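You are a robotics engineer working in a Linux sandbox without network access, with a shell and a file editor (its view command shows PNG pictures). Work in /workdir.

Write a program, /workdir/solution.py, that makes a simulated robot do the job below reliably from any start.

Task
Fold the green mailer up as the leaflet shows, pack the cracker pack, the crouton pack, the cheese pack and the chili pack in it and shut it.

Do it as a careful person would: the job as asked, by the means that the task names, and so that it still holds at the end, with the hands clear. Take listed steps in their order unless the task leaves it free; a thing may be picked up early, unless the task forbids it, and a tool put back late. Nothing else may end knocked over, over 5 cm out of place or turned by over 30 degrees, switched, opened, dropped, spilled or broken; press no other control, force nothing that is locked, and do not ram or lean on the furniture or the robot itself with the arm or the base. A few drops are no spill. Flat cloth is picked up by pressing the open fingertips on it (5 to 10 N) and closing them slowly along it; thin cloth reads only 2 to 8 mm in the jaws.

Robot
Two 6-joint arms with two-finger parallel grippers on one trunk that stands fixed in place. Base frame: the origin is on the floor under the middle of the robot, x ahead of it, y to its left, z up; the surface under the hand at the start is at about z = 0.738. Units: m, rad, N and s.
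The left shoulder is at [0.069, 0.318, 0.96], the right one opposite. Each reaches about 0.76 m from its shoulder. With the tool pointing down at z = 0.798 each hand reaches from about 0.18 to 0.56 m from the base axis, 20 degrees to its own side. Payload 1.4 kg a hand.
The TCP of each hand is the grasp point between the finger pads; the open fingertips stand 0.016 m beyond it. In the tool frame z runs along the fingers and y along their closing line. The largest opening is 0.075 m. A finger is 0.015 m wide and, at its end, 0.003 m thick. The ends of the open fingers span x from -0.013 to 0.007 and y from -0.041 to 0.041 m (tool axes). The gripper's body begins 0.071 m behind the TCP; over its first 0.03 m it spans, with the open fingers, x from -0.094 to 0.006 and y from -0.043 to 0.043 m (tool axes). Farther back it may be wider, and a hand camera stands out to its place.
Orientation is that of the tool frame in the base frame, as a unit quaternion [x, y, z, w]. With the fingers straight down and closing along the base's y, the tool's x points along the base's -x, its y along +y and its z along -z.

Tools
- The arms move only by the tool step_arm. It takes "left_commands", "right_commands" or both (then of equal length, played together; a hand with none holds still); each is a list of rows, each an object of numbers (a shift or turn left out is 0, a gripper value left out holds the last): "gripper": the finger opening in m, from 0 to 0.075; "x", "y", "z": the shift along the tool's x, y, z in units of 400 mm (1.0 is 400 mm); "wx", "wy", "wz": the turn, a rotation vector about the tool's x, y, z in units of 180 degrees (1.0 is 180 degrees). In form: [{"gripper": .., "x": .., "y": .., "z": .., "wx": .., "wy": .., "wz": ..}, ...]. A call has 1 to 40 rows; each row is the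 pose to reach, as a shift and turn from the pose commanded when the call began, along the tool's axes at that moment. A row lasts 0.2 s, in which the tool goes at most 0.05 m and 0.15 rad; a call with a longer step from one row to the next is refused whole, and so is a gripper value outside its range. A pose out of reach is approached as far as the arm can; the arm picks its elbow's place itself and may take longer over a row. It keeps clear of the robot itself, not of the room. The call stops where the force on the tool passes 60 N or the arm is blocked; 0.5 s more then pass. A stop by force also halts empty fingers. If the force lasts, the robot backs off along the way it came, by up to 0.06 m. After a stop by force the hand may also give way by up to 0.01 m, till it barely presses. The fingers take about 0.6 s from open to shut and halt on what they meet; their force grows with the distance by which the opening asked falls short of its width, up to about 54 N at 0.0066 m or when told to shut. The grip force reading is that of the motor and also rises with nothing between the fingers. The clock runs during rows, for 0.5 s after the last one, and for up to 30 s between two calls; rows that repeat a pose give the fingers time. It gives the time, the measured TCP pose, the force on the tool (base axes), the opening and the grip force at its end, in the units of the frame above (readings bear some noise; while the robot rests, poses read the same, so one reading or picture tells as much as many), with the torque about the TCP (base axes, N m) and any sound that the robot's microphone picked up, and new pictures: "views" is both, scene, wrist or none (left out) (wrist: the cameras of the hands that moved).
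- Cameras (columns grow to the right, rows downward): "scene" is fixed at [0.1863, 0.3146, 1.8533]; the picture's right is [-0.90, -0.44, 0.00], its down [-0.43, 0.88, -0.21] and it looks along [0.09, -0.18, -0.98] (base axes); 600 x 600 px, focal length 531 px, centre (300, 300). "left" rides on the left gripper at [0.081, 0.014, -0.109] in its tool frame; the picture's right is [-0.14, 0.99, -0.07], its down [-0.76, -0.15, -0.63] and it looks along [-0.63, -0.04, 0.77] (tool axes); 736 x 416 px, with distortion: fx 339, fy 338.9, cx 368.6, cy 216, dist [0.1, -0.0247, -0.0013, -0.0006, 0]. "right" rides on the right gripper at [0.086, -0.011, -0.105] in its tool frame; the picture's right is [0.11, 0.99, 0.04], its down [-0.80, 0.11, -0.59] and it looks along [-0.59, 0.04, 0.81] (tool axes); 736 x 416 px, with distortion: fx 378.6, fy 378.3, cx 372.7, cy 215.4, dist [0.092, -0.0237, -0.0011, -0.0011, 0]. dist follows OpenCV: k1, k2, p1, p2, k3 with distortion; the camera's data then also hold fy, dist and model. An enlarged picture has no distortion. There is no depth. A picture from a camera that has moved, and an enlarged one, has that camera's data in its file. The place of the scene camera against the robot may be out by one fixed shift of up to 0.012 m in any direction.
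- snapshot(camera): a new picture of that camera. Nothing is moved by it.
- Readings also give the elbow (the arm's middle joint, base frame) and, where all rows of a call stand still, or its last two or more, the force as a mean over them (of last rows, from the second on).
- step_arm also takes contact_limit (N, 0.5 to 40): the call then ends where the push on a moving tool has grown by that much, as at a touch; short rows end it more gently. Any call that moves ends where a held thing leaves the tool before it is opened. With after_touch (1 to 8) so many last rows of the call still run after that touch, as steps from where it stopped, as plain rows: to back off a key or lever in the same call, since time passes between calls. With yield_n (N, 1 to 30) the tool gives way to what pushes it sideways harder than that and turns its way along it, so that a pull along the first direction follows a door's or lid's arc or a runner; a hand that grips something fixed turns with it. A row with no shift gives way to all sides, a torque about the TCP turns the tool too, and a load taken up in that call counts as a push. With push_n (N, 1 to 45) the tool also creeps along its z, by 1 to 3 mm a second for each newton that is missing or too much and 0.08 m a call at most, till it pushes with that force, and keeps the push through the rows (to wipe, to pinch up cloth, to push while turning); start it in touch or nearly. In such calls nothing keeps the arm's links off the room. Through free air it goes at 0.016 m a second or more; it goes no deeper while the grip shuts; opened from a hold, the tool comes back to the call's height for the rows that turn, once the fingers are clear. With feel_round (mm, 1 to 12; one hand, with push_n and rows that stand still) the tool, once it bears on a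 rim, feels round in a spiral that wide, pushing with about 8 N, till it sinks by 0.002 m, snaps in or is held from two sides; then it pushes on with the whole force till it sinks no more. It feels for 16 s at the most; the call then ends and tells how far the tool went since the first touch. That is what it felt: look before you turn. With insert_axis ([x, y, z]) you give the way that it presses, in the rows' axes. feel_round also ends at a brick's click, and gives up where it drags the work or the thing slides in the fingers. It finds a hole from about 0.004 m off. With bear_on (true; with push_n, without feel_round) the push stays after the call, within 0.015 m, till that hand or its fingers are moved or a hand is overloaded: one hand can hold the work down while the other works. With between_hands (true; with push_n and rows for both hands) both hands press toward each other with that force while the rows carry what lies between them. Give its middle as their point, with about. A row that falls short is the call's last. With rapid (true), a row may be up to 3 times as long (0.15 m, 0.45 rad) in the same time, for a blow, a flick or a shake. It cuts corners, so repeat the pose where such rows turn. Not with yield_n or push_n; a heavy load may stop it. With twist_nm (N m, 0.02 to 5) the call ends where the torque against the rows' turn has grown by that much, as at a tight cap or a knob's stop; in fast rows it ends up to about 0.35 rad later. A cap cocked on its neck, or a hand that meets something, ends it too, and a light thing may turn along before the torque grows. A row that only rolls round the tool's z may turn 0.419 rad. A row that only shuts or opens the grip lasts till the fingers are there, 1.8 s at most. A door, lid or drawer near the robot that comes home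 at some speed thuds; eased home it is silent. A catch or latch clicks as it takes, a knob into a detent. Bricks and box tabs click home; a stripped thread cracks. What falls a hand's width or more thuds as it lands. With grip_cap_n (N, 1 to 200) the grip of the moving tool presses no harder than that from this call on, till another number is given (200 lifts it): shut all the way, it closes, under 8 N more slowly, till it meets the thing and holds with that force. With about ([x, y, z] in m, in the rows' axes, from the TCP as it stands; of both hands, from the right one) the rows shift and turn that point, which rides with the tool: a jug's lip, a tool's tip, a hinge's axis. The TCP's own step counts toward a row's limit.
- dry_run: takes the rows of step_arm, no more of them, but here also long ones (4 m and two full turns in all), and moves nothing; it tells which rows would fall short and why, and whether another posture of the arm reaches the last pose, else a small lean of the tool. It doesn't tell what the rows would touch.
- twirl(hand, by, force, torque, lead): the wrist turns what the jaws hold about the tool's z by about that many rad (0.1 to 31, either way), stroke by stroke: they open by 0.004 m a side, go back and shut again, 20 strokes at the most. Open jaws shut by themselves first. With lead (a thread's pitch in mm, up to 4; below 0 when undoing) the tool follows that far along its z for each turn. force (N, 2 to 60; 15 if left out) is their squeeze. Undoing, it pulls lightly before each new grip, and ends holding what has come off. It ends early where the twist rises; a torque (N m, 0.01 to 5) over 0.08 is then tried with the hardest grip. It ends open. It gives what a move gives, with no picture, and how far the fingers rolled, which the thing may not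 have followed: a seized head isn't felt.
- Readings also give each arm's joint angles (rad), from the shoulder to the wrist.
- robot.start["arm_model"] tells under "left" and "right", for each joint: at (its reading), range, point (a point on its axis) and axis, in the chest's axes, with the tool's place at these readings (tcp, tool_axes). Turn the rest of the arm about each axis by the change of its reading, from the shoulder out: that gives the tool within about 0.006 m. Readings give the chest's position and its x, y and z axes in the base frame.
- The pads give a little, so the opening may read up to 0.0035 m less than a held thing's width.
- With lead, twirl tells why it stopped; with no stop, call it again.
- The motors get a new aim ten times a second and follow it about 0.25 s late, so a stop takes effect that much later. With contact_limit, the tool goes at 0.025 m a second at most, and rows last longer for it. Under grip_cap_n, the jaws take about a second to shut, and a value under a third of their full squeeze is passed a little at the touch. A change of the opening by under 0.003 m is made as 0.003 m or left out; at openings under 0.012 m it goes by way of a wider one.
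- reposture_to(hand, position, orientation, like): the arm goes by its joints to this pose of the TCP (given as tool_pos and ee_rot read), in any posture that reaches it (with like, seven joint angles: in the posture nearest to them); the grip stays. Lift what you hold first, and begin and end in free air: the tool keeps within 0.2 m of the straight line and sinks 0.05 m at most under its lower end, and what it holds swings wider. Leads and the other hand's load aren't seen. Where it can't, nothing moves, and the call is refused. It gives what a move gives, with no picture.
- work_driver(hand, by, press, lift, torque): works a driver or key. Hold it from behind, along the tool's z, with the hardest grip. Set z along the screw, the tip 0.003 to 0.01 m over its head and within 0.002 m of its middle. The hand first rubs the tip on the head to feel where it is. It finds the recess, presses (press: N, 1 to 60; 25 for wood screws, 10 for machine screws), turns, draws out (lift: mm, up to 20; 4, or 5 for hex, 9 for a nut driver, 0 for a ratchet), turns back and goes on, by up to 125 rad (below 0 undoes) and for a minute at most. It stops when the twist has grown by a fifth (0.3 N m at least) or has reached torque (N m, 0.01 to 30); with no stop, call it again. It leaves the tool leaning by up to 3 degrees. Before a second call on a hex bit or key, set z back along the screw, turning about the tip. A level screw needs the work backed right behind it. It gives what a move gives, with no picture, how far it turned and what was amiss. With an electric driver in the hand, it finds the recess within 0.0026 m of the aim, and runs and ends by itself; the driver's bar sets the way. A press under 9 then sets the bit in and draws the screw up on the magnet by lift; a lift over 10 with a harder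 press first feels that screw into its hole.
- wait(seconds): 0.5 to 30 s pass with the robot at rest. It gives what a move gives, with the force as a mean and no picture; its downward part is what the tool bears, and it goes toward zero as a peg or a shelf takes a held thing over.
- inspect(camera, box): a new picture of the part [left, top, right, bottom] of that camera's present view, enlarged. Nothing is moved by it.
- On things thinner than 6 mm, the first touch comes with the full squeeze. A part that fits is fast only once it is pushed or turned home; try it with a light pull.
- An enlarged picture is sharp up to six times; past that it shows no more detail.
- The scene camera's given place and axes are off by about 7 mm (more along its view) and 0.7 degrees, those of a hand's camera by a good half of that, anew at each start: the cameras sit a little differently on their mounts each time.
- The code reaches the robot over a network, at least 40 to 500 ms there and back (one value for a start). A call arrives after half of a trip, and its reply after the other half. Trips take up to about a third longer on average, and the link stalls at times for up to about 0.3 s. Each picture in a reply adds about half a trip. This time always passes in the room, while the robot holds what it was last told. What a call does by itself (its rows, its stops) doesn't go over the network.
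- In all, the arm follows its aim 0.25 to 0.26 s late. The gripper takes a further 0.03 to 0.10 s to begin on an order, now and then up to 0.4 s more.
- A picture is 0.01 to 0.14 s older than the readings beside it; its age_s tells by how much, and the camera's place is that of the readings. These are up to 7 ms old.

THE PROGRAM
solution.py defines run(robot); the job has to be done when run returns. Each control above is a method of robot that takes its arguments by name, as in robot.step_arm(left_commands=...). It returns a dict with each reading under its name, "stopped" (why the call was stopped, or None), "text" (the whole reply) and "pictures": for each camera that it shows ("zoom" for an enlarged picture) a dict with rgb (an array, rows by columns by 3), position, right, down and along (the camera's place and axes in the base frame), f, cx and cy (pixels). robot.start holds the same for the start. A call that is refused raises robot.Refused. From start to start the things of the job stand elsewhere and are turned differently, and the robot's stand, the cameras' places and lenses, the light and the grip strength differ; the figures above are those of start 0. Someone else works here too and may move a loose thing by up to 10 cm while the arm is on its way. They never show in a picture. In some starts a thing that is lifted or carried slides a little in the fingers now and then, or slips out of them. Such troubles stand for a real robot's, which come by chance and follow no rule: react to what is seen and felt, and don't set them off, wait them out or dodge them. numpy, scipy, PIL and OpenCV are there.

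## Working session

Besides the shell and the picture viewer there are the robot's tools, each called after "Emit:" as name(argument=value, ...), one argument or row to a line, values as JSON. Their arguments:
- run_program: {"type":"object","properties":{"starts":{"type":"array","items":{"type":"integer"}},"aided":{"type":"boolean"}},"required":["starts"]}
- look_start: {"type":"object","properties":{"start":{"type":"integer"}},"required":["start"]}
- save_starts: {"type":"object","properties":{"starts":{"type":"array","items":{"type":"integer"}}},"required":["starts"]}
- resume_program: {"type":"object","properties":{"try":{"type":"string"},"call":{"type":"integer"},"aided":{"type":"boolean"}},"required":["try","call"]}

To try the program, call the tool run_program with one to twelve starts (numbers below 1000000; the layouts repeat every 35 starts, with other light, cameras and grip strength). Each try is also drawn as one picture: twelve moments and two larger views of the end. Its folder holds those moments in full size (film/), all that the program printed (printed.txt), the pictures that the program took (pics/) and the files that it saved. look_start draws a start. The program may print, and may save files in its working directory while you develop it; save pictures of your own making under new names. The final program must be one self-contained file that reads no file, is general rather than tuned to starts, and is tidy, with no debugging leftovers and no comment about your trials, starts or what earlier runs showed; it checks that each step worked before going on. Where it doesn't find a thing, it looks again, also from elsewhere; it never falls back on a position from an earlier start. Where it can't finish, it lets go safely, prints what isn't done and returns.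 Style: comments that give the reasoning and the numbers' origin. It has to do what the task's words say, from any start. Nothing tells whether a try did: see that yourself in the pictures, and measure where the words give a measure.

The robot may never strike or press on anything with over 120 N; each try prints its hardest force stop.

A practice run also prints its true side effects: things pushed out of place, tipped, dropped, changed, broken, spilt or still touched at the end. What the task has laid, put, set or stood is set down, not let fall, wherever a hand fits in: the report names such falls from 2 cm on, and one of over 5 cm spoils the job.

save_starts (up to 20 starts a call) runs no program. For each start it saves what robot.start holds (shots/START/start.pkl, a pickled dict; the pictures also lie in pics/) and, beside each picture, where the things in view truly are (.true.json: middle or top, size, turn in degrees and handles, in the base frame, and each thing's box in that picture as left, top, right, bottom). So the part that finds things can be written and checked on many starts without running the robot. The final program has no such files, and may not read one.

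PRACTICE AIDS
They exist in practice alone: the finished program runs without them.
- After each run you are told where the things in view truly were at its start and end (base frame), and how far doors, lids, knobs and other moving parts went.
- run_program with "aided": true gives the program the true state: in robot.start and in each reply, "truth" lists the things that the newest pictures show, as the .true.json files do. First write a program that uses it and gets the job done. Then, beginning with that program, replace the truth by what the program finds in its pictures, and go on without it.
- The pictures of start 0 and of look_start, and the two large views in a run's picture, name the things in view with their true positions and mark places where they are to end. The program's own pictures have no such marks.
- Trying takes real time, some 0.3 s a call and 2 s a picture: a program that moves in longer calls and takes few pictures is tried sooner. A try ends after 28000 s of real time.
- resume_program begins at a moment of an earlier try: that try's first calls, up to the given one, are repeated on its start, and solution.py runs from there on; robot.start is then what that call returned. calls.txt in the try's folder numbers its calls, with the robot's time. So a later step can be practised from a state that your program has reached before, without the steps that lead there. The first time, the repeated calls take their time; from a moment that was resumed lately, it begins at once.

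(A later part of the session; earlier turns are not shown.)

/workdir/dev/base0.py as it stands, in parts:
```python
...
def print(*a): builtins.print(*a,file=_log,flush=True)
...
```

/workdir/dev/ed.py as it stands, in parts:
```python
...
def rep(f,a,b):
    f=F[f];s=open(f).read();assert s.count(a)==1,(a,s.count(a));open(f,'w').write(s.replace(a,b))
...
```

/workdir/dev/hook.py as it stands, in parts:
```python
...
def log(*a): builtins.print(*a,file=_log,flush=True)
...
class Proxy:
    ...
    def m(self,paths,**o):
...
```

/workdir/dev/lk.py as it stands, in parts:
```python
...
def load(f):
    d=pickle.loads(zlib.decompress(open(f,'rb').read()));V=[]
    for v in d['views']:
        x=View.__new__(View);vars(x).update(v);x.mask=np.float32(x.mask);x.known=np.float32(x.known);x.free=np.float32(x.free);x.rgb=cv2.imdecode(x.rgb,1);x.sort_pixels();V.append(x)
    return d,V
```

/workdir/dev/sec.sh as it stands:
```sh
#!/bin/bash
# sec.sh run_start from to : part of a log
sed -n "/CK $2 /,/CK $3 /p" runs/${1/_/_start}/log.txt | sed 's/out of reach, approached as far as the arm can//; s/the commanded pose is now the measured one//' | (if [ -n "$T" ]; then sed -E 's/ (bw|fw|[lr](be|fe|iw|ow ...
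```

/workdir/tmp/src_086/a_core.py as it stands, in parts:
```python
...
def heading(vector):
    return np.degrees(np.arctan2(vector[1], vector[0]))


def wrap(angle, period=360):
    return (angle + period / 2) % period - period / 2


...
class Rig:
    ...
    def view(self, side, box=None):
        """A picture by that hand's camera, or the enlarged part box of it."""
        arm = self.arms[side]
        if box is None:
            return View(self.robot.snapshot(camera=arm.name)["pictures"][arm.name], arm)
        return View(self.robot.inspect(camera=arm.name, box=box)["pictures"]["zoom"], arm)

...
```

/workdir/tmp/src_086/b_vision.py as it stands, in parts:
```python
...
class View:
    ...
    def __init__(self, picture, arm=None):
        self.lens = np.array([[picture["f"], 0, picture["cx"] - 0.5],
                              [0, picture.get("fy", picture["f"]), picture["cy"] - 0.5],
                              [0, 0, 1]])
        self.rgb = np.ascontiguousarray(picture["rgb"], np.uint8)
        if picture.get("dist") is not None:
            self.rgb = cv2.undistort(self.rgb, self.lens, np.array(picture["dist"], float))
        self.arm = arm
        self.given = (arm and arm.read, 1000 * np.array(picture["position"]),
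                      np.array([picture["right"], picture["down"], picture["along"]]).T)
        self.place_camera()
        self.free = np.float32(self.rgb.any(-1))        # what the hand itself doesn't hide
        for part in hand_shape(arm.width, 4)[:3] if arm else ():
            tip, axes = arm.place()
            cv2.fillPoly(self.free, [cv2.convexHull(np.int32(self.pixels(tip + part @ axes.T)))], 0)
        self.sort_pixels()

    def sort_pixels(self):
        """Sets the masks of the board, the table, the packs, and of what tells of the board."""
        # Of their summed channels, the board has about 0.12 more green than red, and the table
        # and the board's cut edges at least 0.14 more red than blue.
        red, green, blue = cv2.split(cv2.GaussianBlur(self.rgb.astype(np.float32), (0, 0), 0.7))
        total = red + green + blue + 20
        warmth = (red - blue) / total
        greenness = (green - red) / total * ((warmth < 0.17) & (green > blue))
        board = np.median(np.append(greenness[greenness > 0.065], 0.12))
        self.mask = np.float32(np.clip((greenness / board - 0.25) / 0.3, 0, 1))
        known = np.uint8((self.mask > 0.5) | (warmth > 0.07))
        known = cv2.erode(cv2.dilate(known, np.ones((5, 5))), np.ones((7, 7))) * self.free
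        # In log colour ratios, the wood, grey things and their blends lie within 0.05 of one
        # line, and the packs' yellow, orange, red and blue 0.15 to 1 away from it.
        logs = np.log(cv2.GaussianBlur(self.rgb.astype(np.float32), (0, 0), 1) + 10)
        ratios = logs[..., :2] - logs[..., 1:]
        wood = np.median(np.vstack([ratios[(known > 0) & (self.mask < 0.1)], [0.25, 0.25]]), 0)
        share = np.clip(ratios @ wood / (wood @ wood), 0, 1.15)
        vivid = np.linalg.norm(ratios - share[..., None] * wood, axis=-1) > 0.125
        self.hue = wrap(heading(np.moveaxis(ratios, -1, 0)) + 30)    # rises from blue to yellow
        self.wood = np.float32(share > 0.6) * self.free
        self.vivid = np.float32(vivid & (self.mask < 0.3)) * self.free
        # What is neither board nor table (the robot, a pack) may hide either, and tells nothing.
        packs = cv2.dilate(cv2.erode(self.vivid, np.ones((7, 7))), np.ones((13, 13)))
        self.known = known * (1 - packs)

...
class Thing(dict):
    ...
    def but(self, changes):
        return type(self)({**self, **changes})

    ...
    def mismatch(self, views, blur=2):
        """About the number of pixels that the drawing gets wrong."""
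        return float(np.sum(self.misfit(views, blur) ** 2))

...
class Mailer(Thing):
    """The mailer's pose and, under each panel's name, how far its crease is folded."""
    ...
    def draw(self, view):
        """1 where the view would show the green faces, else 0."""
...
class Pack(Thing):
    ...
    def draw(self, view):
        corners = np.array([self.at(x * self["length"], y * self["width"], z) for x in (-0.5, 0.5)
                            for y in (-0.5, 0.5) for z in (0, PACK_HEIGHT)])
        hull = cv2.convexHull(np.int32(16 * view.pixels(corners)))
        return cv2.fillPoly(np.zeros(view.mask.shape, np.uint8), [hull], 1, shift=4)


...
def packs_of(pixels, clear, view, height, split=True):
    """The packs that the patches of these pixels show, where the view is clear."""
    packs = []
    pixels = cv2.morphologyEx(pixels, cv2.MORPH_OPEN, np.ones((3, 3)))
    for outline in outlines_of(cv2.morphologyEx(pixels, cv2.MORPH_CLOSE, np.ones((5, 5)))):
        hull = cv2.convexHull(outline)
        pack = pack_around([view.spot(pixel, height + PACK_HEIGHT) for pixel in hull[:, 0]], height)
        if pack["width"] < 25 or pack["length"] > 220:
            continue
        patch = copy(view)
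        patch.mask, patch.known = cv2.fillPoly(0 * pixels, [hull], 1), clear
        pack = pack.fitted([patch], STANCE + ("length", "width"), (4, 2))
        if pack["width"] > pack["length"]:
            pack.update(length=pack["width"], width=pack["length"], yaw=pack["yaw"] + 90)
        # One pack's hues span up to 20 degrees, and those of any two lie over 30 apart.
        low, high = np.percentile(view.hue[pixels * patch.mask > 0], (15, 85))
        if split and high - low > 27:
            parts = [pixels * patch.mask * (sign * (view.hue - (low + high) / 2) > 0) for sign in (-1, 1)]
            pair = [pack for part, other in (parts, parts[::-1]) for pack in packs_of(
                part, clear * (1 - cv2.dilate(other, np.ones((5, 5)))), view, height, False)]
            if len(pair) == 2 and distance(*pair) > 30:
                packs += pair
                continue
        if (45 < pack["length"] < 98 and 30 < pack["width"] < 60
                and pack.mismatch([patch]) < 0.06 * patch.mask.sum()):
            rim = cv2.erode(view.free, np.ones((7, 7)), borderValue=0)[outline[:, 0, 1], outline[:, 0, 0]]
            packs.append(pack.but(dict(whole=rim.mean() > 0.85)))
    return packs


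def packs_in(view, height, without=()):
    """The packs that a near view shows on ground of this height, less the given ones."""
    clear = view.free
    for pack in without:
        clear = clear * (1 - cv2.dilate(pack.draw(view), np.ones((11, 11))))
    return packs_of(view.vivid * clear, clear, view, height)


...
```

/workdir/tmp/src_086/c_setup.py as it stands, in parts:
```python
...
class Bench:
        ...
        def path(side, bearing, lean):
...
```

```bash
cd /workdir; cat dev/lk.py; cat tmp/ev.py; head -5 tmp/ev_new.txt; wc -l tmp/ev_new.txt
```

```text
import glob,pickle,zlib,sys,time
exec(''.join(open(f).read() for f in sorted(glob.glob('src/*.py'))))
np.set_printoptions(precision=2,suppress=True,linewidth=200)
def load(f):
    d=pickle.loads(zlib.decompress(open(f,'rb').read()));V=[]
    for v in d['views']:
        x=View.__new__(View);vars(x).update(v);x.mask=np.float32(x.mask);x.known=np.float32(x.known);x.free=np.float32(x.free);x.rgb=cv2.imdecode(x.rgb,1);x.sort_pixels();V.append(x)
    return d,V
import sys
exec(open('dev/lk.py').read())
class J(Folder):
    def __init__(s): pass
def ev(files,show=True):
    E=[]
    for f in files:
        d,V=load(f);j=J();j.mailer=Mailer(d['prior'])
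        k=dict(d['k']);also=k.pop('also',None) or (d.get('also') or [()])[0]
        j.measure(V,tuple(also),**k);m=j.mailer;T=d['T']
        names=[n.replace('_',' ') for n in k]+list(also);o=''
        if 'green mailer' in d['fresh']: t=T['green mailer'];o+='d(%.1f %.1f %.1f) '%(t['centre'][0]*1000-m['x'],t['centre'][1]*1000-m['y'],wrap(t['yaw']-m['yaw']))
        for n in names:
            t=T.get('green mailer '+n)
            if t:
                fr='green mailer '+n in d['fresh'];o+='%s=%.0f%s/%.0f(%.0f) '%(''.join(w[0] for w in n.split()),t['now'],'' if fr else '?',m[n],d['post'].get(n,0))
                if fr: E.append(abs(t['now']-m[n]))
        if show: print(f[5:-4].replace('_start','/').replace('lk_',''),len(V),o,'dbt %.2f'%m.doubt(V))
    print('n',len(E),'mean %.2f'%np.mean(E),'p90 %.1f'%np.percentile(E,90),'max %.1f'%np.max(E))
if __name__=='__main__': ev(sorted(sum([glob.glob('runs/%s*/lk_*.pkz'%a) for a in sys.argv[1:]],[])))
060/8/571 2 d(-1.8 0.1 0.9) l=66/69(70) tf=9/4(4)  dbt 0.10
060/8/610 2 d(-2.6 -0.0 0.7) l=91/95(93) tf=88/89(99)  dbt 0.07
061/0/180 1 d(-6.3 1.7 0.1)  dbt 0.01
061/0/190 1 d(-6.3 0.0 0.7) fw=12/12(12)  dbt 0.01
061/0/203 1 d(-6.2 0.7 0.7) fw=12/12(12)  dbt 0.01
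389 tmp/ev_new.txt
```

```bash
cd /workdir; cat > tmp/t10.py <<'E'
exec(open('dev/lk.py').read())
d,V=load('runs/086_start52/lk_330.pkz');m=Mailer(d['prior'])
for b in (2,4,8,12):
    base=m.but({'left back ear':58}).mismatch(V,b)
    print(b,[round(m.but({'left back ear':a}).mismatch(V,b)-base) for a in range(40,111,4)])
v=V[0];ims=[v.rgb[...,::-1],np.dstack([v.mask*255]*3).astype(np.uint8)*(v.known[...,None]>0)+np.uint8((v.known[...,None]==0)*np.array([0,0,255]))]
for a in (58,93): ims.append(np.dstack([m.but({'left back ear':a}).draw(v)*255]*3))
cv2.imwrite('tmp/z.png',cv2.resize(np.hstack([i[90:190,380:470] for i in ims]),None,fx=3,fy=3,interpolation=0))
E
python3 tmp/t10.py
```

```text
2 [351, 225, 131, 44, 0, 8, 34, 56, 73, 71, 82, 79, 66, 54, 37, 42, 43, 45]
4 [262, 154, 77, 18, -1, 5, 10, 17, 27, 28, 34, 29, 25, 23, 15, 15, 15, 18]
8 [142, 75, 31, 5, -1, 3, 4, 4, 6, 5, 7, 6, 5, 7, 5, 5, 5, 6]
12 [85, 43, 16, 2, -1, 2, 1, 1, 2, 2, 3, 3, 3, 4, 2, 2, 2, 3]
```

View /workdir/tmp/z.png

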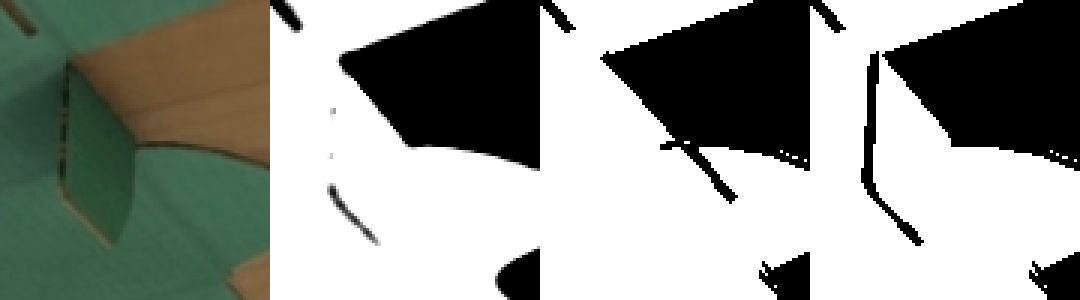

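```bash
cd /workdir; cat > tmp/t11.py <<'E'
import glob,pickle,zlib,collections,numpy as np
E=collections.defaultdict(list)
for f in sorted(glob.glob('runs/0[78]*/lk_*.pkz')):
    d=pickle.loads(zlib.decompress(open(f,'rb').read()))
    k=dict(d['k']);also=k.pop('also',None) or (d.get('also') or [()])[0]
    for n in [n.replace('_',' ') for n in k]+list(also):
        if 'green mailer '+n in d['fresh']:
            t=d['T']['green mailer '+n]['now'];E[n+('*' if n in also else '')].append((d['post'].get(n,0)-t,t,f[5:-4].replace('_start','/').replace('lk_','')))
for n,e in sorted(E.items()):
    a=np.array([x[0] for x in e]);print(n,len(e),'med %.1f p90 %.1f'%(np.median(a),np.percentile(abs(a),90)),['%s %.0f%+.0f'%(f,t,x) for x,t,f in e if abs(x)>9][:5])
E
python3 tmp/t11.py; grep -n "rig.view(" src/*.py | grep -v "view(side)"
```

```text
back wall 21 med 1.4 p90 4.0 []
front wall 77 med -0.5 p90 2.1 []
front wall* 114 med -1.5 p90 2.7 ['070/4/487 79-34']
left back ear 64 med -0.1 p90 40.0 ['070/4/223 91-32', '070/4/233 101-41', '086/37/317 94-34', '086/37/326 101-44', '086/37/336 102-43']
left front ear 15 med -2.3 p90 4.7 []
left inner wall* 25 med 3.2 p90 27.2 ['070/4/474 108-28', '070/4/487 58+30', '070/9/459 67-26', '070/9/482 61-63']
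left outer wall 14 med -1.1 p90 2.7 []
left outer wall* 25 med -4.1 p90 145.5 ['070/4/474 90-294', '070/4/487 84-424', '070/9/459 52-170', '070/9/482 12-108']
left wall top* 25 med 4.4 p90 45.6 ['070/4/474 70-19', '070/4/487 50-63', '070/9/459 34+103', '070/9/482 28+138']
lid 39 med 3.5 p90 4.9 ['083/7/615 61-10', '086/40/750 56-15']
lid* 13 med -0.5 p90 2.8 []
right back ear 47 med 0.0 p90 39.7 ['070/18/395 89-34', '070/18/404 93-38', '070/18/413 94-39', '070/18/423 95-40', '070/18/433 95-40']
right front ear 15 med -3.0 p90 5.2 []
right inner wall* 25 med 2.9 p90 10.9 ['070/4/474 0+12', '070/4/487 0+79', '070/9/459 0-9', '070/9/482 0-39']
right outer wall 14 med -0.8 p90 1.8 []
right outer wall* 25 med -3.9 p90 5.9 ['070/4/487 18-186', '070/9/482 16+49']
right wall top* 25 med 4.6 p90 9.5 ['070/4/487 0+35', '070/9/482 0-38', '086/37/505 0+10']
tuck flap 17 med 0.7 p90 19.2 ['070/11/688 16+17', '070/11/699 16+10', '070/15/631 16+66', '070/6/630 15+23', '070/7/655 16+10']
src/e_pack.py:43:        self.measure([self.rig.view(hand) for hand in self.arms])
```

```bash
cd /workdir; grep -h '^table' runs/086_start*/log.txt runs/070_start*/log.txt | cut -c1-60 | sort -k5 -n | head -9; T=1 bash dev/sec.sh 086_53 survey laid | grep -E 'nudge_blank:20' | cut -c1-130; grep -c 'robot.s body' runs/086_start53/log.txt; grep -oE 'short by [0-9.]+' runs/086_start53/log.txt | cut -c10- | tr '\n' ' '; python3 - <<'E'
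import json,glob
for f in glob.glob('/workdir/shots/18/pics/*scene*.true.json')[:1]:
    t=json.load(open(f));t=t.get('things',t) if isinstance(t,dict) else t
    for x in t:
        if 'mailer ' not in x['name'] and 'pack' not in x['name']: print({k:v for k,v in x.items() if k!='box'})
E
```

```text
table yaw 3 edge 155 leaflet 645 goal 325 0 -115 packs [arra
table yaw 1 edge 162 leaflet 635 goal 325 0 -90 packs [array
table yaw -3 edge 165 leaflet 662 goal 340 0 -90 packs [arra
table yaw -5 edge 172 leaflet 654 goal 335 10 -95 packs [arr
table yaw 2 edge 174 leaflet 678 goal 355 0 -90 packs [array
table yaw 8 edge 184 leaflet 653 goal 340 0 -90 packs [array
table yaw 7 edge 191 leaflet 647 goal 330 0 -110 packs [arra
table yaw -15 edge 206 leaflet 708 goal 390 0 -90 packs [arr
table yaw -4 edge 216 leaflet 716 goal 390 0 -90 packs [arra
 #189 nudge_blank:20 l tip[95 138 2] off[6 2 2] w1 F[-2.2 0.6 -3.7] d(-48 16 10) 
 #239 nudge_blank:20 l tip[-169 -6 1] off[-24 33 1] w0 F[5.1 -2.5 -4.5] d(68 17 3) 
 #248 nudge_blank:20 l tip[-191 32 1] off[-9 25 1] w0 F[3.1 -2.7 -2.5] d(52 2 4) 
 #257 nudge_blank:20 l tip[-190 75 2] off[-11 -14 2] w0 F[3.2 1.6 -1.6] d(27 5 -1) 
 #266 nudge_blank:20 l tip[-204 69 2] off[-12 -12 2] w0 F[3.1 1.3 -2. ] d(22 4 -0) 
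 #275 nudge_blank:20 l tip[-215 64 2] off[-10 -8 2] w0 F[2.9 0.8 -3.7] d(23 4 -0) 
 #284 nudge_blank:20 r tip[104 220 3] off[20 -10 3] w0 F[-4.1 1.5 -3.5] d(-11 3 6) 
 #293 nudge_blank:20 l tip[-100 239 6] off[-27 -3 6] w0 F[5.7 0.5 -11. ] d(23 -1 -8) 
 #302 nudge_blank:20 l tip[-198 76 2] off[-6 -5 2] w0 F[2.3 0.6 -2.7] d(22 5 -1) 
 #310 nudge_blank:20 r tip[214 5 5] off[9 -1 5] w0 F[-3.1 0.2 -4.1] d(-20 6 -4) 
 #319 nudge_blank:20 l tip[-211 -44 1] off[1 -5 1] w0 F[-0.2 2. -3.4] d(7 13 -4) 
23
0.008 0.003 0.01 0.011 0.011 0.01 0.01 0.003 0.006 0.005 0.008 0.005 0.011 0.012 0.013 0.009 0.01 0.003 0.019 0.004 0.004 0.004 0.01 {'name': 'green mailer', 'centre': [0.3, 0.134, 0.746], 'size': [0.206, 0.128, 0.003], 'yaw': -110.0, 'tilt': 0, 'foot_top_z': [0.744, 0.747]}
```

```bash
cd /workdir; ls runs/086_start53/film | tail -4; python3 -c "
import cv2,glob,numpy as np
f=sorted(glob.glob('runs/086_start53/film/*'))
a=cv2.imread('runs/086_start53/film.png')[600:1000,120:520];m=cv2.imread('runs/086_start53/map.png');m=cv2.resize(m,(544,400),interpolation=0)
cv2.imwrite('tmp/z.png',np.hstack([a,m]))"
```

```text
08_669s.png
09_797s.png
10_935s.png
11_1055s.png
```

View /workdir/tmp/z.png

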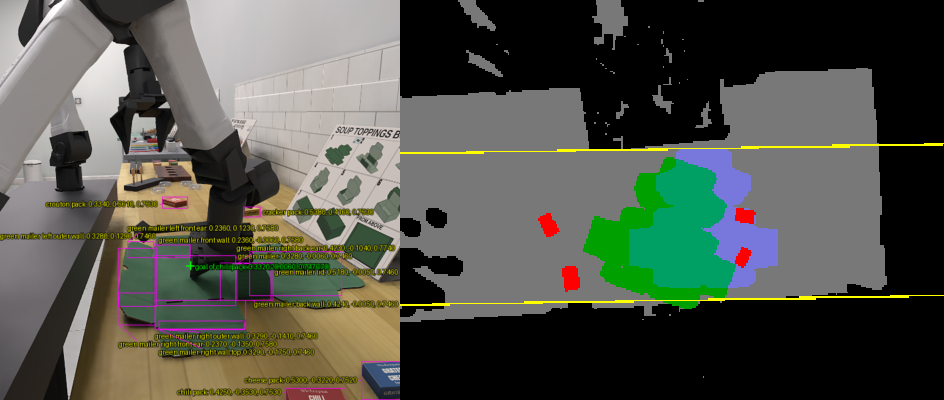

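```bash
cd /workdir; cat src/e_pack.py; T=1 K='l|tf|llw|rlw' bash dev/sec.sh 086_47 tray XX | grep -v 'clasp' | sed -E 's/ d\(.*//' | cut -c1-100 | sed -n '14,44p'
```

```text
# ---------------------------------------------------------------- packing

class Packer(Folder):
    """Lays the packs flat in the tray, their lengths along it: the larger two at the back and
    the smaller two before them. That leaves room at the walls for the lid's wings and flap."""

    def berth(self, pack, side, column, held_off):
        """The aim that sets the pack down, which is held this far off its middle.

        The hand leans toward the robot, or its wrist would meet the standing lid: in the back
        row by tilting the pack on its front edge. Neighbours are 8 mm apart."""
        if pack["endwise"]:
            return self.mailer.aim((37 * column, held_off - 21, BOARD + 5), rx(20) @ downward(-90))
        x = (pack["length"] / 2 + 4) * column - held_off * side
        tip = (x, 57 - pack["width"], BOARD) + rx(20) @ (0, pack["width"] / 2, 5)
        return self.mailer.aim(tip, rx(20) @ ry(20 * side) @ downward(90 * side - 90))

    def held_off(self, side):
        """How far the middle of the pack, held level, lies from the fingertips toward the camera."""
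        tip, axes = self.arms[side].place()
        for seen in packs_in(self.rig.view(side), tip[2] - 5):
            off = seen.at(0, 0, 5) - tip
            if np.linalg.norm(off) < 25:
                return off @ rz(heading(axes[:, 0]))[:, 0]
        return 0.0

    def stow(self, pack, column):
        """Carries the pack to its berth and marks it as stowed, unless it slips out on the way."""
        def hover(x, **more):
            tip = self.mailer.at(x, -25 * pack["endwise"], 88)
            return replace(self.berth(pack, side, column, 0), tip=tip, pace=25, **more)

        side, hold = self.pick(pack, [(20, pack["endwise"])])
        arm = self.arms[side]
        level = self.mailer.axes @ rx(0 if pack["endwise"] else -20) @ self.mailer.axes.T
        beside = replace(hover(210 * side), axes=level @ hover(0).axes)
        rise = 80 if distance(pack, self.mailer) < 200 else 25
        if not self.carry(pack, side, arm.aim.shifted(rise * UP), replace(beside, swing=True), beside):
            return
        off = self.held_off(side)
        if not self.carry(pack, side, *[hover(40 * column)] * 2):
            return
        self.measure([self.rig.view(hand) for hand in self.arms])
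        berth = self.berth(pack, side, column, off)
        if not self.carry(pack, side, hover(40 * column),
                          *[berth.shifted(self.mailer.axes @ (0, -6, 28), pace=15)] * 2):
            return
        self.rig.settle(side)
        self.set_down(side, berth, arm.width + 12)
        self.rig.go(side, hover(40 * column, grip=arm.aim.grip), hover(190 * side, grip=arm.aim.grip))
        pack["x"], pack["y"], _ = berth.tip + off * berth.axes[:, 0]
        pack.update(yaw=self.mailer["yaw"], stowed=True)

    def covers_floor(self, pack, views):
        """Whether some view shows mostly other than green board where the pack is to lie."""
        shapes = [pack.draw(view) * view.free for view in views]
        return any(np.sum(shape * (1 - view.mask)) > 0.55 * shape.sum() > 100
                   for shape, view in zip(shapes, views))

    def put_in(self, pack, column):
        for _ in range(6):
            pack["stowed"] = False
            if not self.in_tray(pack):
                self.square_up(45)
            try:
                self.stow(pack, column)
            except Trouble:
                if self.load or not self.in_tray(pack):
                    raise
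                print("A pack slipped over the tray and can't be taken up again; it stays where it fell.")
                pack["fallen"] = True
            for side in self.arms:
                self.let_go(side)
            views = self.look(also=("lid",))
            if pack["fallen"] or pack["stowed"] and self.covers_floor(pack, views):
                return
        raise Trouble("a pack won't stay in the fingers")

    def pack_up(self):
        self.packs.sort(key=lambda pack: -pack["length"] * pack["width"])
        for endwise, row in enumerate((self.packs[:2], self.packs[2:])):
            for column, pack in zip((LEFT, RIGHT), sorted(row, key=lambda pack: -pack["y"])):
                pack["endwise"] = endwise
                self.put_in(pack, column)


 #576 set_down:6 l tip[-43 29 15] off[3 2 6] w48 F[1. 1.9 -3.9]
 #577 set_down:9 l tip[-41 33 18] off[5 6 7] w60 F[0.1 0.3 -1.8]
 #578 set_down:11 l tip[-45 29 42] off[0 2 -2] w60 F[-0.5 -0.9 1.7]
 #579 stow:23 l tip[-188 2 86] off[2 2 -2] w60 F[-0.9 -1.8 3. ]
LOOK 0.3s #585 t=1149 est(413.1 -12.8 -90.6)
 #586 approach:11 l tip[-396 -92 77] off[0 3 -1] w75 F[-0.3 0.1 -1.4]
 #590 sweep:4 l tip[-487 -235 244] off[0 0 2] w75 F[0.2 -0. -2.7]
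 #593 sweep:4 l tip[-366 -149 240] off[1 0 -2] w75 F[-0.2 0.1 1.9]
 #596 sweep:4 l tip[-218 -160 241] off[2 1 0] w75 F[-0.4 -0. -0.3]
 #603 approach:11 l tip[-394 -92 78] off[1 3 0] w75 F[-0.1 -0.5 0.6]
 #607 sweep:4 l tip[-485 -238 241] off[1 -3 -1] w75 F[-0.1 0.5 3.5]
 #610 sweep:4 l tip[-365 -151 243] off[1 -1 1] w75 F[-0.2 0.2 -0.3]
 #613 sweep:4 l tip[-221 -161 241] off[-1 0 0] w75 F[0.1 0. 0.6]
 #620 approach:11 l tip[-396 -94 78] off[-1 1 0] w75 F[0.1 -0.2 0.3]
 #624 sweep:4 l tip[-488 -235 242] off[-2 0 0] w75 F[0.3 0. -0.9]
 #627 sweep:4 l tip[-368 -148 241] off[-1 1 -1] w75 F[0.1 -0.1 0.5]
 #630 sweep:4 l tip[-220 -159 241] off[1 1 -1] w75 F[-0.1 -0.1 -0.3]
 #637 approach:11 l tip[-396 -94 80] off[0 0 1] w75 F[-0.3 0.6 -2. ]
 #641 sweep:4 l tip[-486 -236 243] off[1 0 1] w75 F[-0. 0. -0.8]
 #644 sweep:4 l tip[-366 -148 240] off[1 1 -1] w75 F[-0.2 -0.1 1.1]
 #647 sweep:4 l tip[-221 -161 242] off[-1 0 0] w75 F[0.1 0. 0.2]
 #654 approach:11 l tip[-394 -95 80] off[1 0 2] w75 F[-0.2 0.3 -0.9]
 #658 sweep:4 l tip[-485 -237 241] off[1 -2 0] w75 F[-0.2 0.3 2.1]
 #661 sweep:4 l tip[-366 -149 241] off[1 1 -1] w75 F[-0.3 -0. 0.2]
 #664 sweep:4 l tip[-220 -161 245] off[0 -1 3] w75 F[-0. -0.1 -4. ]
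 #671 approach:11 l tip[-395 -94 84] off[0 1 6] w75 F[-0.6 1.7 -5.8]
 #675 sweep:4 l tip[-486 -236 242] off[1 -1 1] w75 F[0. 0.2 0.6]
 #678 sweep:4 l tip[-366 -150 242] off[1 0 0] w75 F[-0.1 -0. -0.2]
 #681 sweep:4 l tip[-222 -162 240] off[-2 -1 -2] w75 F[0.2 0.3 2.9]
 #688 approach:11 l tip[-395 -94 77] off[1 1 -1] w75 F[-0. -0.7 1.9]
 #692 sweep:4 l tip[-485 -234 243] off[1 1 1] w75 F[-0.1 -0.1 -0.6]
```

```bash
cd /workdir; sed -n '585,592p' runs/086_start47/calls.txt; n=$(head -587 runs/086_start47/calls.txt | grep -cE 'snapshot|inspect'); echo $n; ls runs/086_start47/pics | grep png | sed -n "$((n-1)),$((n+4))p"; cat tmp/pk.py | head -30
```

```text
585 1150.0 s snapshot
586 1153.7 s step_arm
587 1154.0 s snapshot
588 1156.4 s step_arm
589 1156.7 s snapshot
590 1159.0 s step_arm
591 1159.3 s snapshot
592 1159.7 s snapshot
95
622_left.png
623_right.png
639_left.png
640_right.png
642_left.png
644_left.png
import glob,json,sys
exec(''.join(open(f).read() for f in sorted(glob.glob('src/*.py'))))
def load(f):
    j=json.load(open(f[:-4]+'.json'));j=dict(j);j['rgb']=cv2.imread(f)[...,::-1]
    return View(j)
if __name__=='__main__':
    ims=[]
    for n in('066','121','124'):
        v=load('runs/062_start12/pics/%s_left.png'%n)
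        logs = np.log(cv2.GaussianBlur(v.rgb.astype(np.float32), (0, 0), 1) + 10);r=logs[..., :2] - logs[..., 1:]
        x=v.rgb[...,::-1].copy();x[v.vivid>0]=(255,0,255);ims.append(x[:200,220:520])
        print(n,'wood',np.median(r[20:100,450:600].reshape(-1,2),0),'top',np.median(r[70:110,330:390].reshape(-1,2),0),'side',np.median(r[35:50,330:390].reshape(-1,2),0),[dict((k,round(float(a))) for k,a in p.items()) for p in packs_in(v,738)])
    cv2.imwrite('tmp/z.png',np.hstack(ims))
```

```bash
cd /workdir; ls runs/086_start47/pics | grep png | tr '\n' ' ' | sed 's/.png//g' | grep -oE '(5[789].|60.)_[a-z]+' | tr '\n' ' '; cat > tmp/t12.py <<'E'
import sys;sys.path.insert(0,'tmp')
from pk import *
ims=[]
for f in [g for g in sorted(glob.glob('runs/086_start47/pics/*left.png')) if 586<=int(g.split('/')[-1][:3])<=589]:
    v=load(f);x=v.rgb[...,::-1].copy();y=x.copy();y[v.vivid>0]=(255,0,255);ims.append(np.hstack([x,y]))
    print(f,[dict((k,round(float(a))) for k,a in p.items()) for p in packs_in(v,738)])
cv2.imwrite('tmp/z.png',cv2.resize(np.vstack(ims),None,fx=.7,fy=.7))
E
python3 tmp/t12.py
```

```text
570_right 589_left 590_right 593_left runs/086_start47/pics/589_left.png []
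```

View /workdir/tmp/z.png

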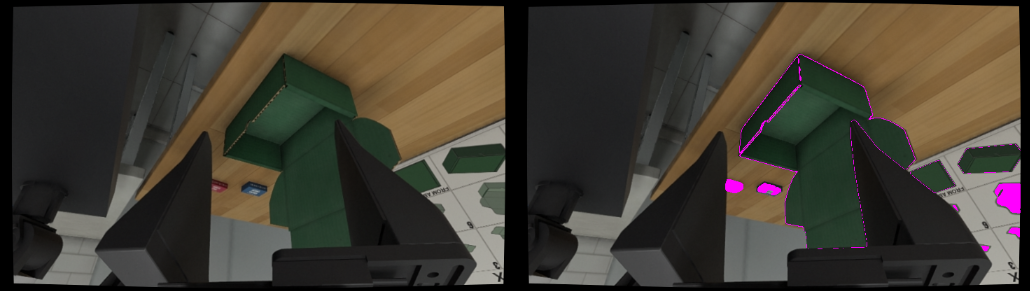

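```bash
cd /workdir; cat > tmp/t12.py <<'E'
import sys;sys.path.insert(0,'tmp')
from pk import *
ims=[];F=sorted(glob.glob('runs/086_start47/pics/*left.png'),key=lambda g:int(g.split('/')[-1].split('_')[0]))[-70:]
P=[(f,np.round(json.load(open(f[:-4]+'.json'))['position'],2)) for f in F]
sel={}
for f,p in P: sel[tuple(np.round(p,1))]=f
print(sel.values())
for f in list(sel.values()):
    p=np.array(json.load(open(f[:-4]+'.json'))['position'])
    if p[2]>1.07 or int(f.split('/')[-1].split('_')[0])<800: continue
    v=load(f);x=v.rgb[...,::-1].copy();y=x.copy();y[v.vivid>0]=(255,0,255);ims.append(np.hstack([x,y]))
    print(f,p,[dict((k,round(float(a))) for k,a in p.items()) for p in packs_in(v,738)])
cv2.imwrite('tmp/z.png',cv2.resize(np.vstack(ims[:3]),None,fx=.7,fy=.7))
E
python3 tmp/t12.py | sed 's/runs.086_start47.pics.//g'
```

```text
dict_values(['901_left.png', '904_left.png', '907_left.png', '910_left.png', '897_left.png', '880_left.png'])
910_left.png [0.1897 0.2654 1.0518] [{'x': 435, 'y': 3, 'z': 738, 'yaw': 2, 'length': 50, 'width': 42, 'whole': 1}]
897_left.png [0.2067 0.3479 0.9093] []
880_left.png [0.2065 0.344  0.9097] []
```

View /workdir/tmp/z.png

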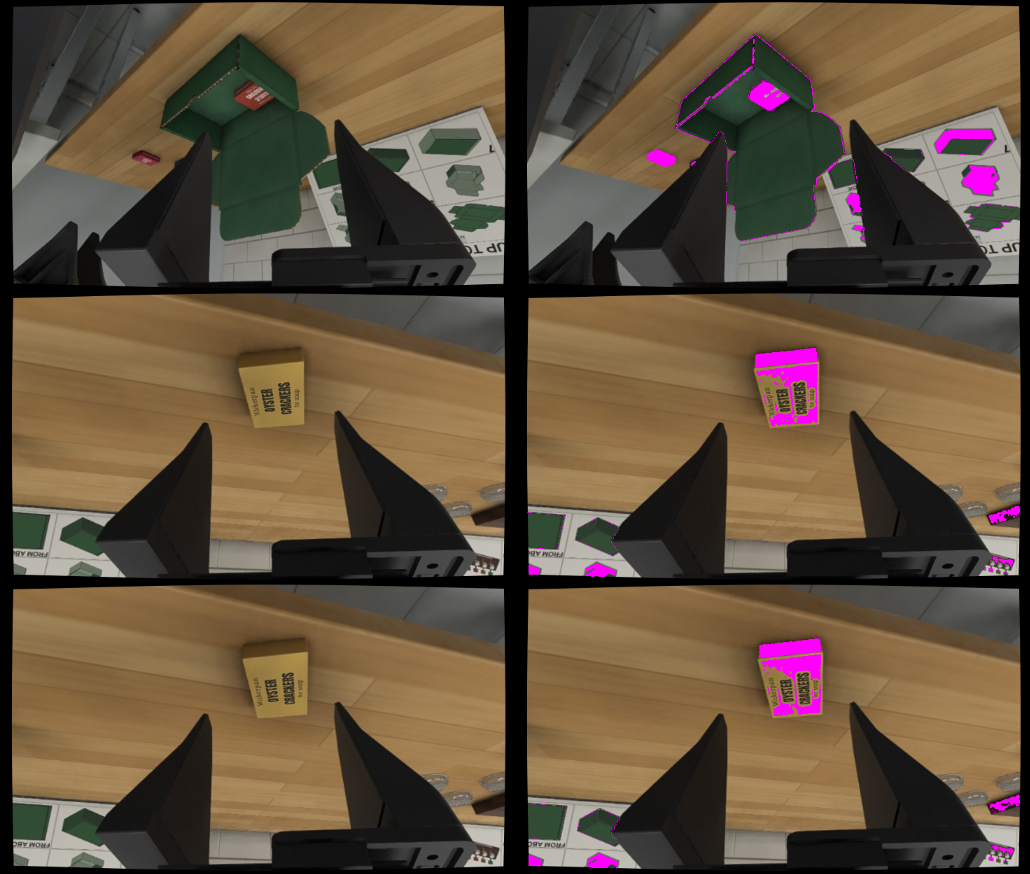

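```bash
cd /workdir; cat > tmp/t13.py <<'E'
import sys;sys.path.insert(0,'tmp')
from pk import *
v=load('runs/086_start47/pics/897_left.png')
logs = np.log(cv2.GaussianBlur(v.rgb.astype(np.float32), (0, 0), 1) + 10);r=logs[..., :2] - logs[..., 1:]
wood=np.median(r[(v.known>0)&(v.mask<.1)],0);print('wood',wood,'top',r[185,360],r[150,408],r[110,335],'side',r[90,370],'shadow',r[72,380],r[110,425])
share=np.clip(r@wood/(wood@wood),0,1.15);d=np.linalg.norm(r-share[...,None]*wood,axis=-1)
x=v.rgb[...,::-1].copy()
for t,c in((.05,(255,0,0)),(.075,(0,255,0)),(.1,(0,255,255)),(.125,(255,0,255))): x[d>t]=c
cv2.imwrite('tmp/z.png',x)
E
python3 tmp/t13.py; ls runs/0{70,86}_start*/pics/*.png | wc -l
```

```text
wood [0.22927046 0.406147  ] top [0.21869326 0.47891855] [0.12077188 0.27039146] [0.20982075 0.3620236 ] side [0.29804564 0.6339555 ] shadow [0.2663579 0.3962741] [0.18221092 0.601789  ]
2524
```

View /workdir/tmp/z.png

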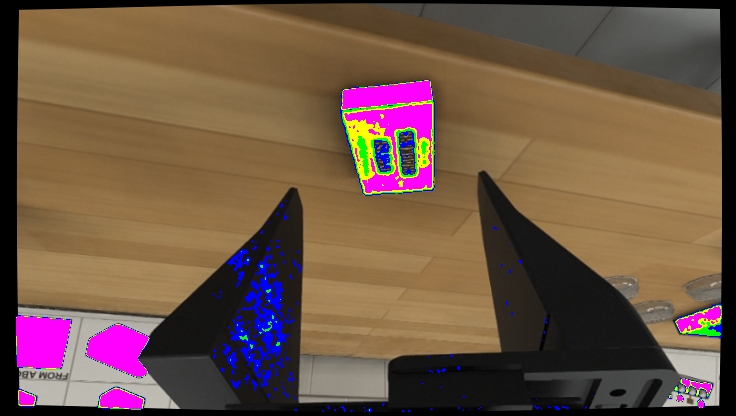

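```bash
cd /workdir; cat dev/ed.py; python3 - <<'E'
exec(open('dev/ed.py').read())
rep('b','''        vivid = np.linalg.norm(ratios - share[..., None] * wood, axis=-1) > 0.125
        self.hue = wrap(heading(np.moveaxis(ratios, -1, 0)) + 30)    # rises from blue to yellow
        self.wood = np.float32(share > 0.6) * self.free
        self.vivid = np.float32(vivid & (self.mask < 0.3)) * self.free
''','''        oddness = np.linalg.norm(ratios - share[..., None] * wood, axis=-1) * (self.mask < 0.3)
        self.hue = np.int16(wrap(heading(np.moveaxis(ratios, -1, 0)) + 30))    # rises from blue to yellow
        self.wood = (share > 0.6) * self.free
        self.vivid = (oddness > 0.125) * self.free
        self.tinted = (oddness > 0.075) * self.free     # gloss brings the yellow that near the wood
''')
rep('b','''self.free = np.float32(self.rgb.any(-1))        #''','''self.free = np.uint8(self.rgb.any(-1))          #''')
rep('b','''        patch.mask, patch.known = cv2.fillPoly(0 * pixels, [hull], 1), clear''','''        patch.mask, patch.known = cv2.fillPoly(0 * view.mask, [hull], 1), clear''')
E
sed -i 's/x.known=np.float32(x.known);x.free=np.float32(x.free);//' dev/lk.py
cat > tmp/t14.py <<'E'
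import sys;sys.path.insert(0,'tmp')
from pk import *
import pickle
R=[]
for f in sorted(glob.glob('runs/%s_start*/pics/*t.png'%sys.argv[1])):
    p=np.array(json.load(open(f[:-4]+'.json'))['position'])
    if p[2]>1.0: continue
    v=load(f);R.append((f,p,[dict(x) for x in packs_of(v.vivid,v.free,v,738)],[dict(x) for x in packs_of(v.tinted,v.free,v,738)]))
pickle.dump(R,open('tmp/pk_%s.pkl'%sys.argv[1],'wb'))
E
time (python3 tmp/t14.py 070 & python3 tmp/t14.py 086; wait)
cat > tmp/t15.py <<'E'
import pickle,numpy as np
R=pickle.load(open('tmp/pk_070.pkl','rb'))+pickle.load(open('tmp/pk_086.pkl','rb'));n=0;D=[]
S=lambda p:'%.0f,%.0f %.0fx%.0f'%(p['x'],p['y'],p['length'],p['width'])
for f,c,A,B in R:
    near=lambda L:[p for p in L if np.hypot(p['x']-c[0]*1000,p['y']-c[1]*1000)<230]
    A,B=near(A),near(B);f=f[5:-4].replace('_start','/').replace('pics/','')
    for a in A:
        m=[b for b in B if np.hypot(a['x']-b['x'],a['y']-b['y'])<30]
        if not m: print('strict only',f,S(a));continue
        d=[m[0][k]-a[k] for k in('x','y','length','width')];D.append(d)
        if np.abs(d).max()>4: print('diff',f,S(a),'|',S(m[0]))
    for b in B:
        if not any(np.hypot(a['x']-b['x'],a['y']-b['y'])<30 for a in A): print('low only',f,S(b))
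print(len(R),len(D),np.median(D,0))
E
python3 tmp/t15.py
```

```text
def sub(f,a,b,new):
    f=F[f];s=open(f).read();assert s.count(a)==1,(a,s.count(a));i=s.index(a);j=s.index(b,i) if b else len(s);open(f,'w').write(s[:i]+new+s[j:])
def rep(f,a,b):
    f=F[f];s=open(f).read();assert s.count(a)==1,(a,s.count(a));open(f,'w').write(s.replace(a,b))
import glob
F={x[4]:x for x in glob.glob('src/*.py')};F['h']='dev/hook.py'
diff 070/13/069_right 468,-102 66x44 | 468,-104 67x49
strict only 070/13/143_left 547,498 75x46
strict only 070/13/143_left 492,523 77x49
diff 070/14/072_right 428,-27 82x49 | 429,-25 89x49
strict only 070/14/076_right 435,-41 73x49
diff 070/14/082_right 380,-196 60x43 | 381,-196 64x43
diff 070/14/082_right 432,-49 59x45 | 431,-42 65x55
diff 070/14/101_right 429,-28 83x49 | 430,-26 89x50
diff 070/16/040_right 354,-153 58x42 | 356,-153 64x45
strict only 070/16/154_left 123,58 71x31
diff 070/18/077_right 300,-126 56x35 | 297,-125 63x35
low only 070/18/374_right 151,-174 48x34
strict only 070/6/068_left 349,633 83x34
low only 070/6/534_right 562,-319 98x58
diff 070/7/516_left 216,541 48x48 | 202,538 75x48
diff 070/9/015_left 285,354 52x30 | 283,357 52x39
low only 070/9/020_left 270,335 54x44
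low only 070/9/069_left 284,358 48x42
low only 070/9/077_right 402,-179 69x47
low only 070/9/101_right 402,-178 70x47
diff 086/35/072_right 417,-66 52x37 | 415,-66 55x41
diff 086/35/116_right 415,-66 52x37 | 414,-66 55x42
diff 086/35/556_right 417,-364 75x48 | 413,-364 85x50
diff 086/39/066_left 507,475 78x51 | 505,470 90x51
strict only 086/39/624_left 492,461 49x47
strict only 086/40/572_left 509,362 95x55
diff 086/41/114_left 343,633 84x57 | 348,628 85x45
low only 086/47/642_left 365,387 77x49
low only 086/47/659_left 366,387 77x49
low only 086/47/676_left 366,387 77x49
low only 086/47/693_left 365,387 77x49
low only 086/47/710_left 365,387 77x49
low only 086/47/727_left 366,386 77x49
low only 086/47/744_left 365,387 77x49
low only 086/47/761_left 365,387 77x49
low only 086/47/778_left 366,387 78x49
low only 086/47/812_left 365,387 77x49
low only 086/47/829_left 365,387 77x49
low only 086/47/846_left 365,387 77x49
low only 086/47/863_left 365,387 77x49
low only 086/47/880_left 365,387 77x49
low only 086/47/897_left 366,387 77x49
diff 086/48/064_left 483,527 82x52 | 483,525 86x52
diff 086/48/073_right 466,-105 73x47 | 473,-104 61x48
diff 086/48/167_left 528,415 81x53 | 527,416 87x53
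low only 086/49/076_right 438,-46 83x51
diff 086/52/169_right 606,-130 79x52 | 604,-130 81x56
diff 086/53/080_right 296,-128 55x36 | 293,-126 63x35
602 247 [-7.43129409e-03  6.73659638e-05  1.09804555e+00  8.46595062e-01]
real	1m51.054s
user	3m6.862s
sys	0m4.171s
```

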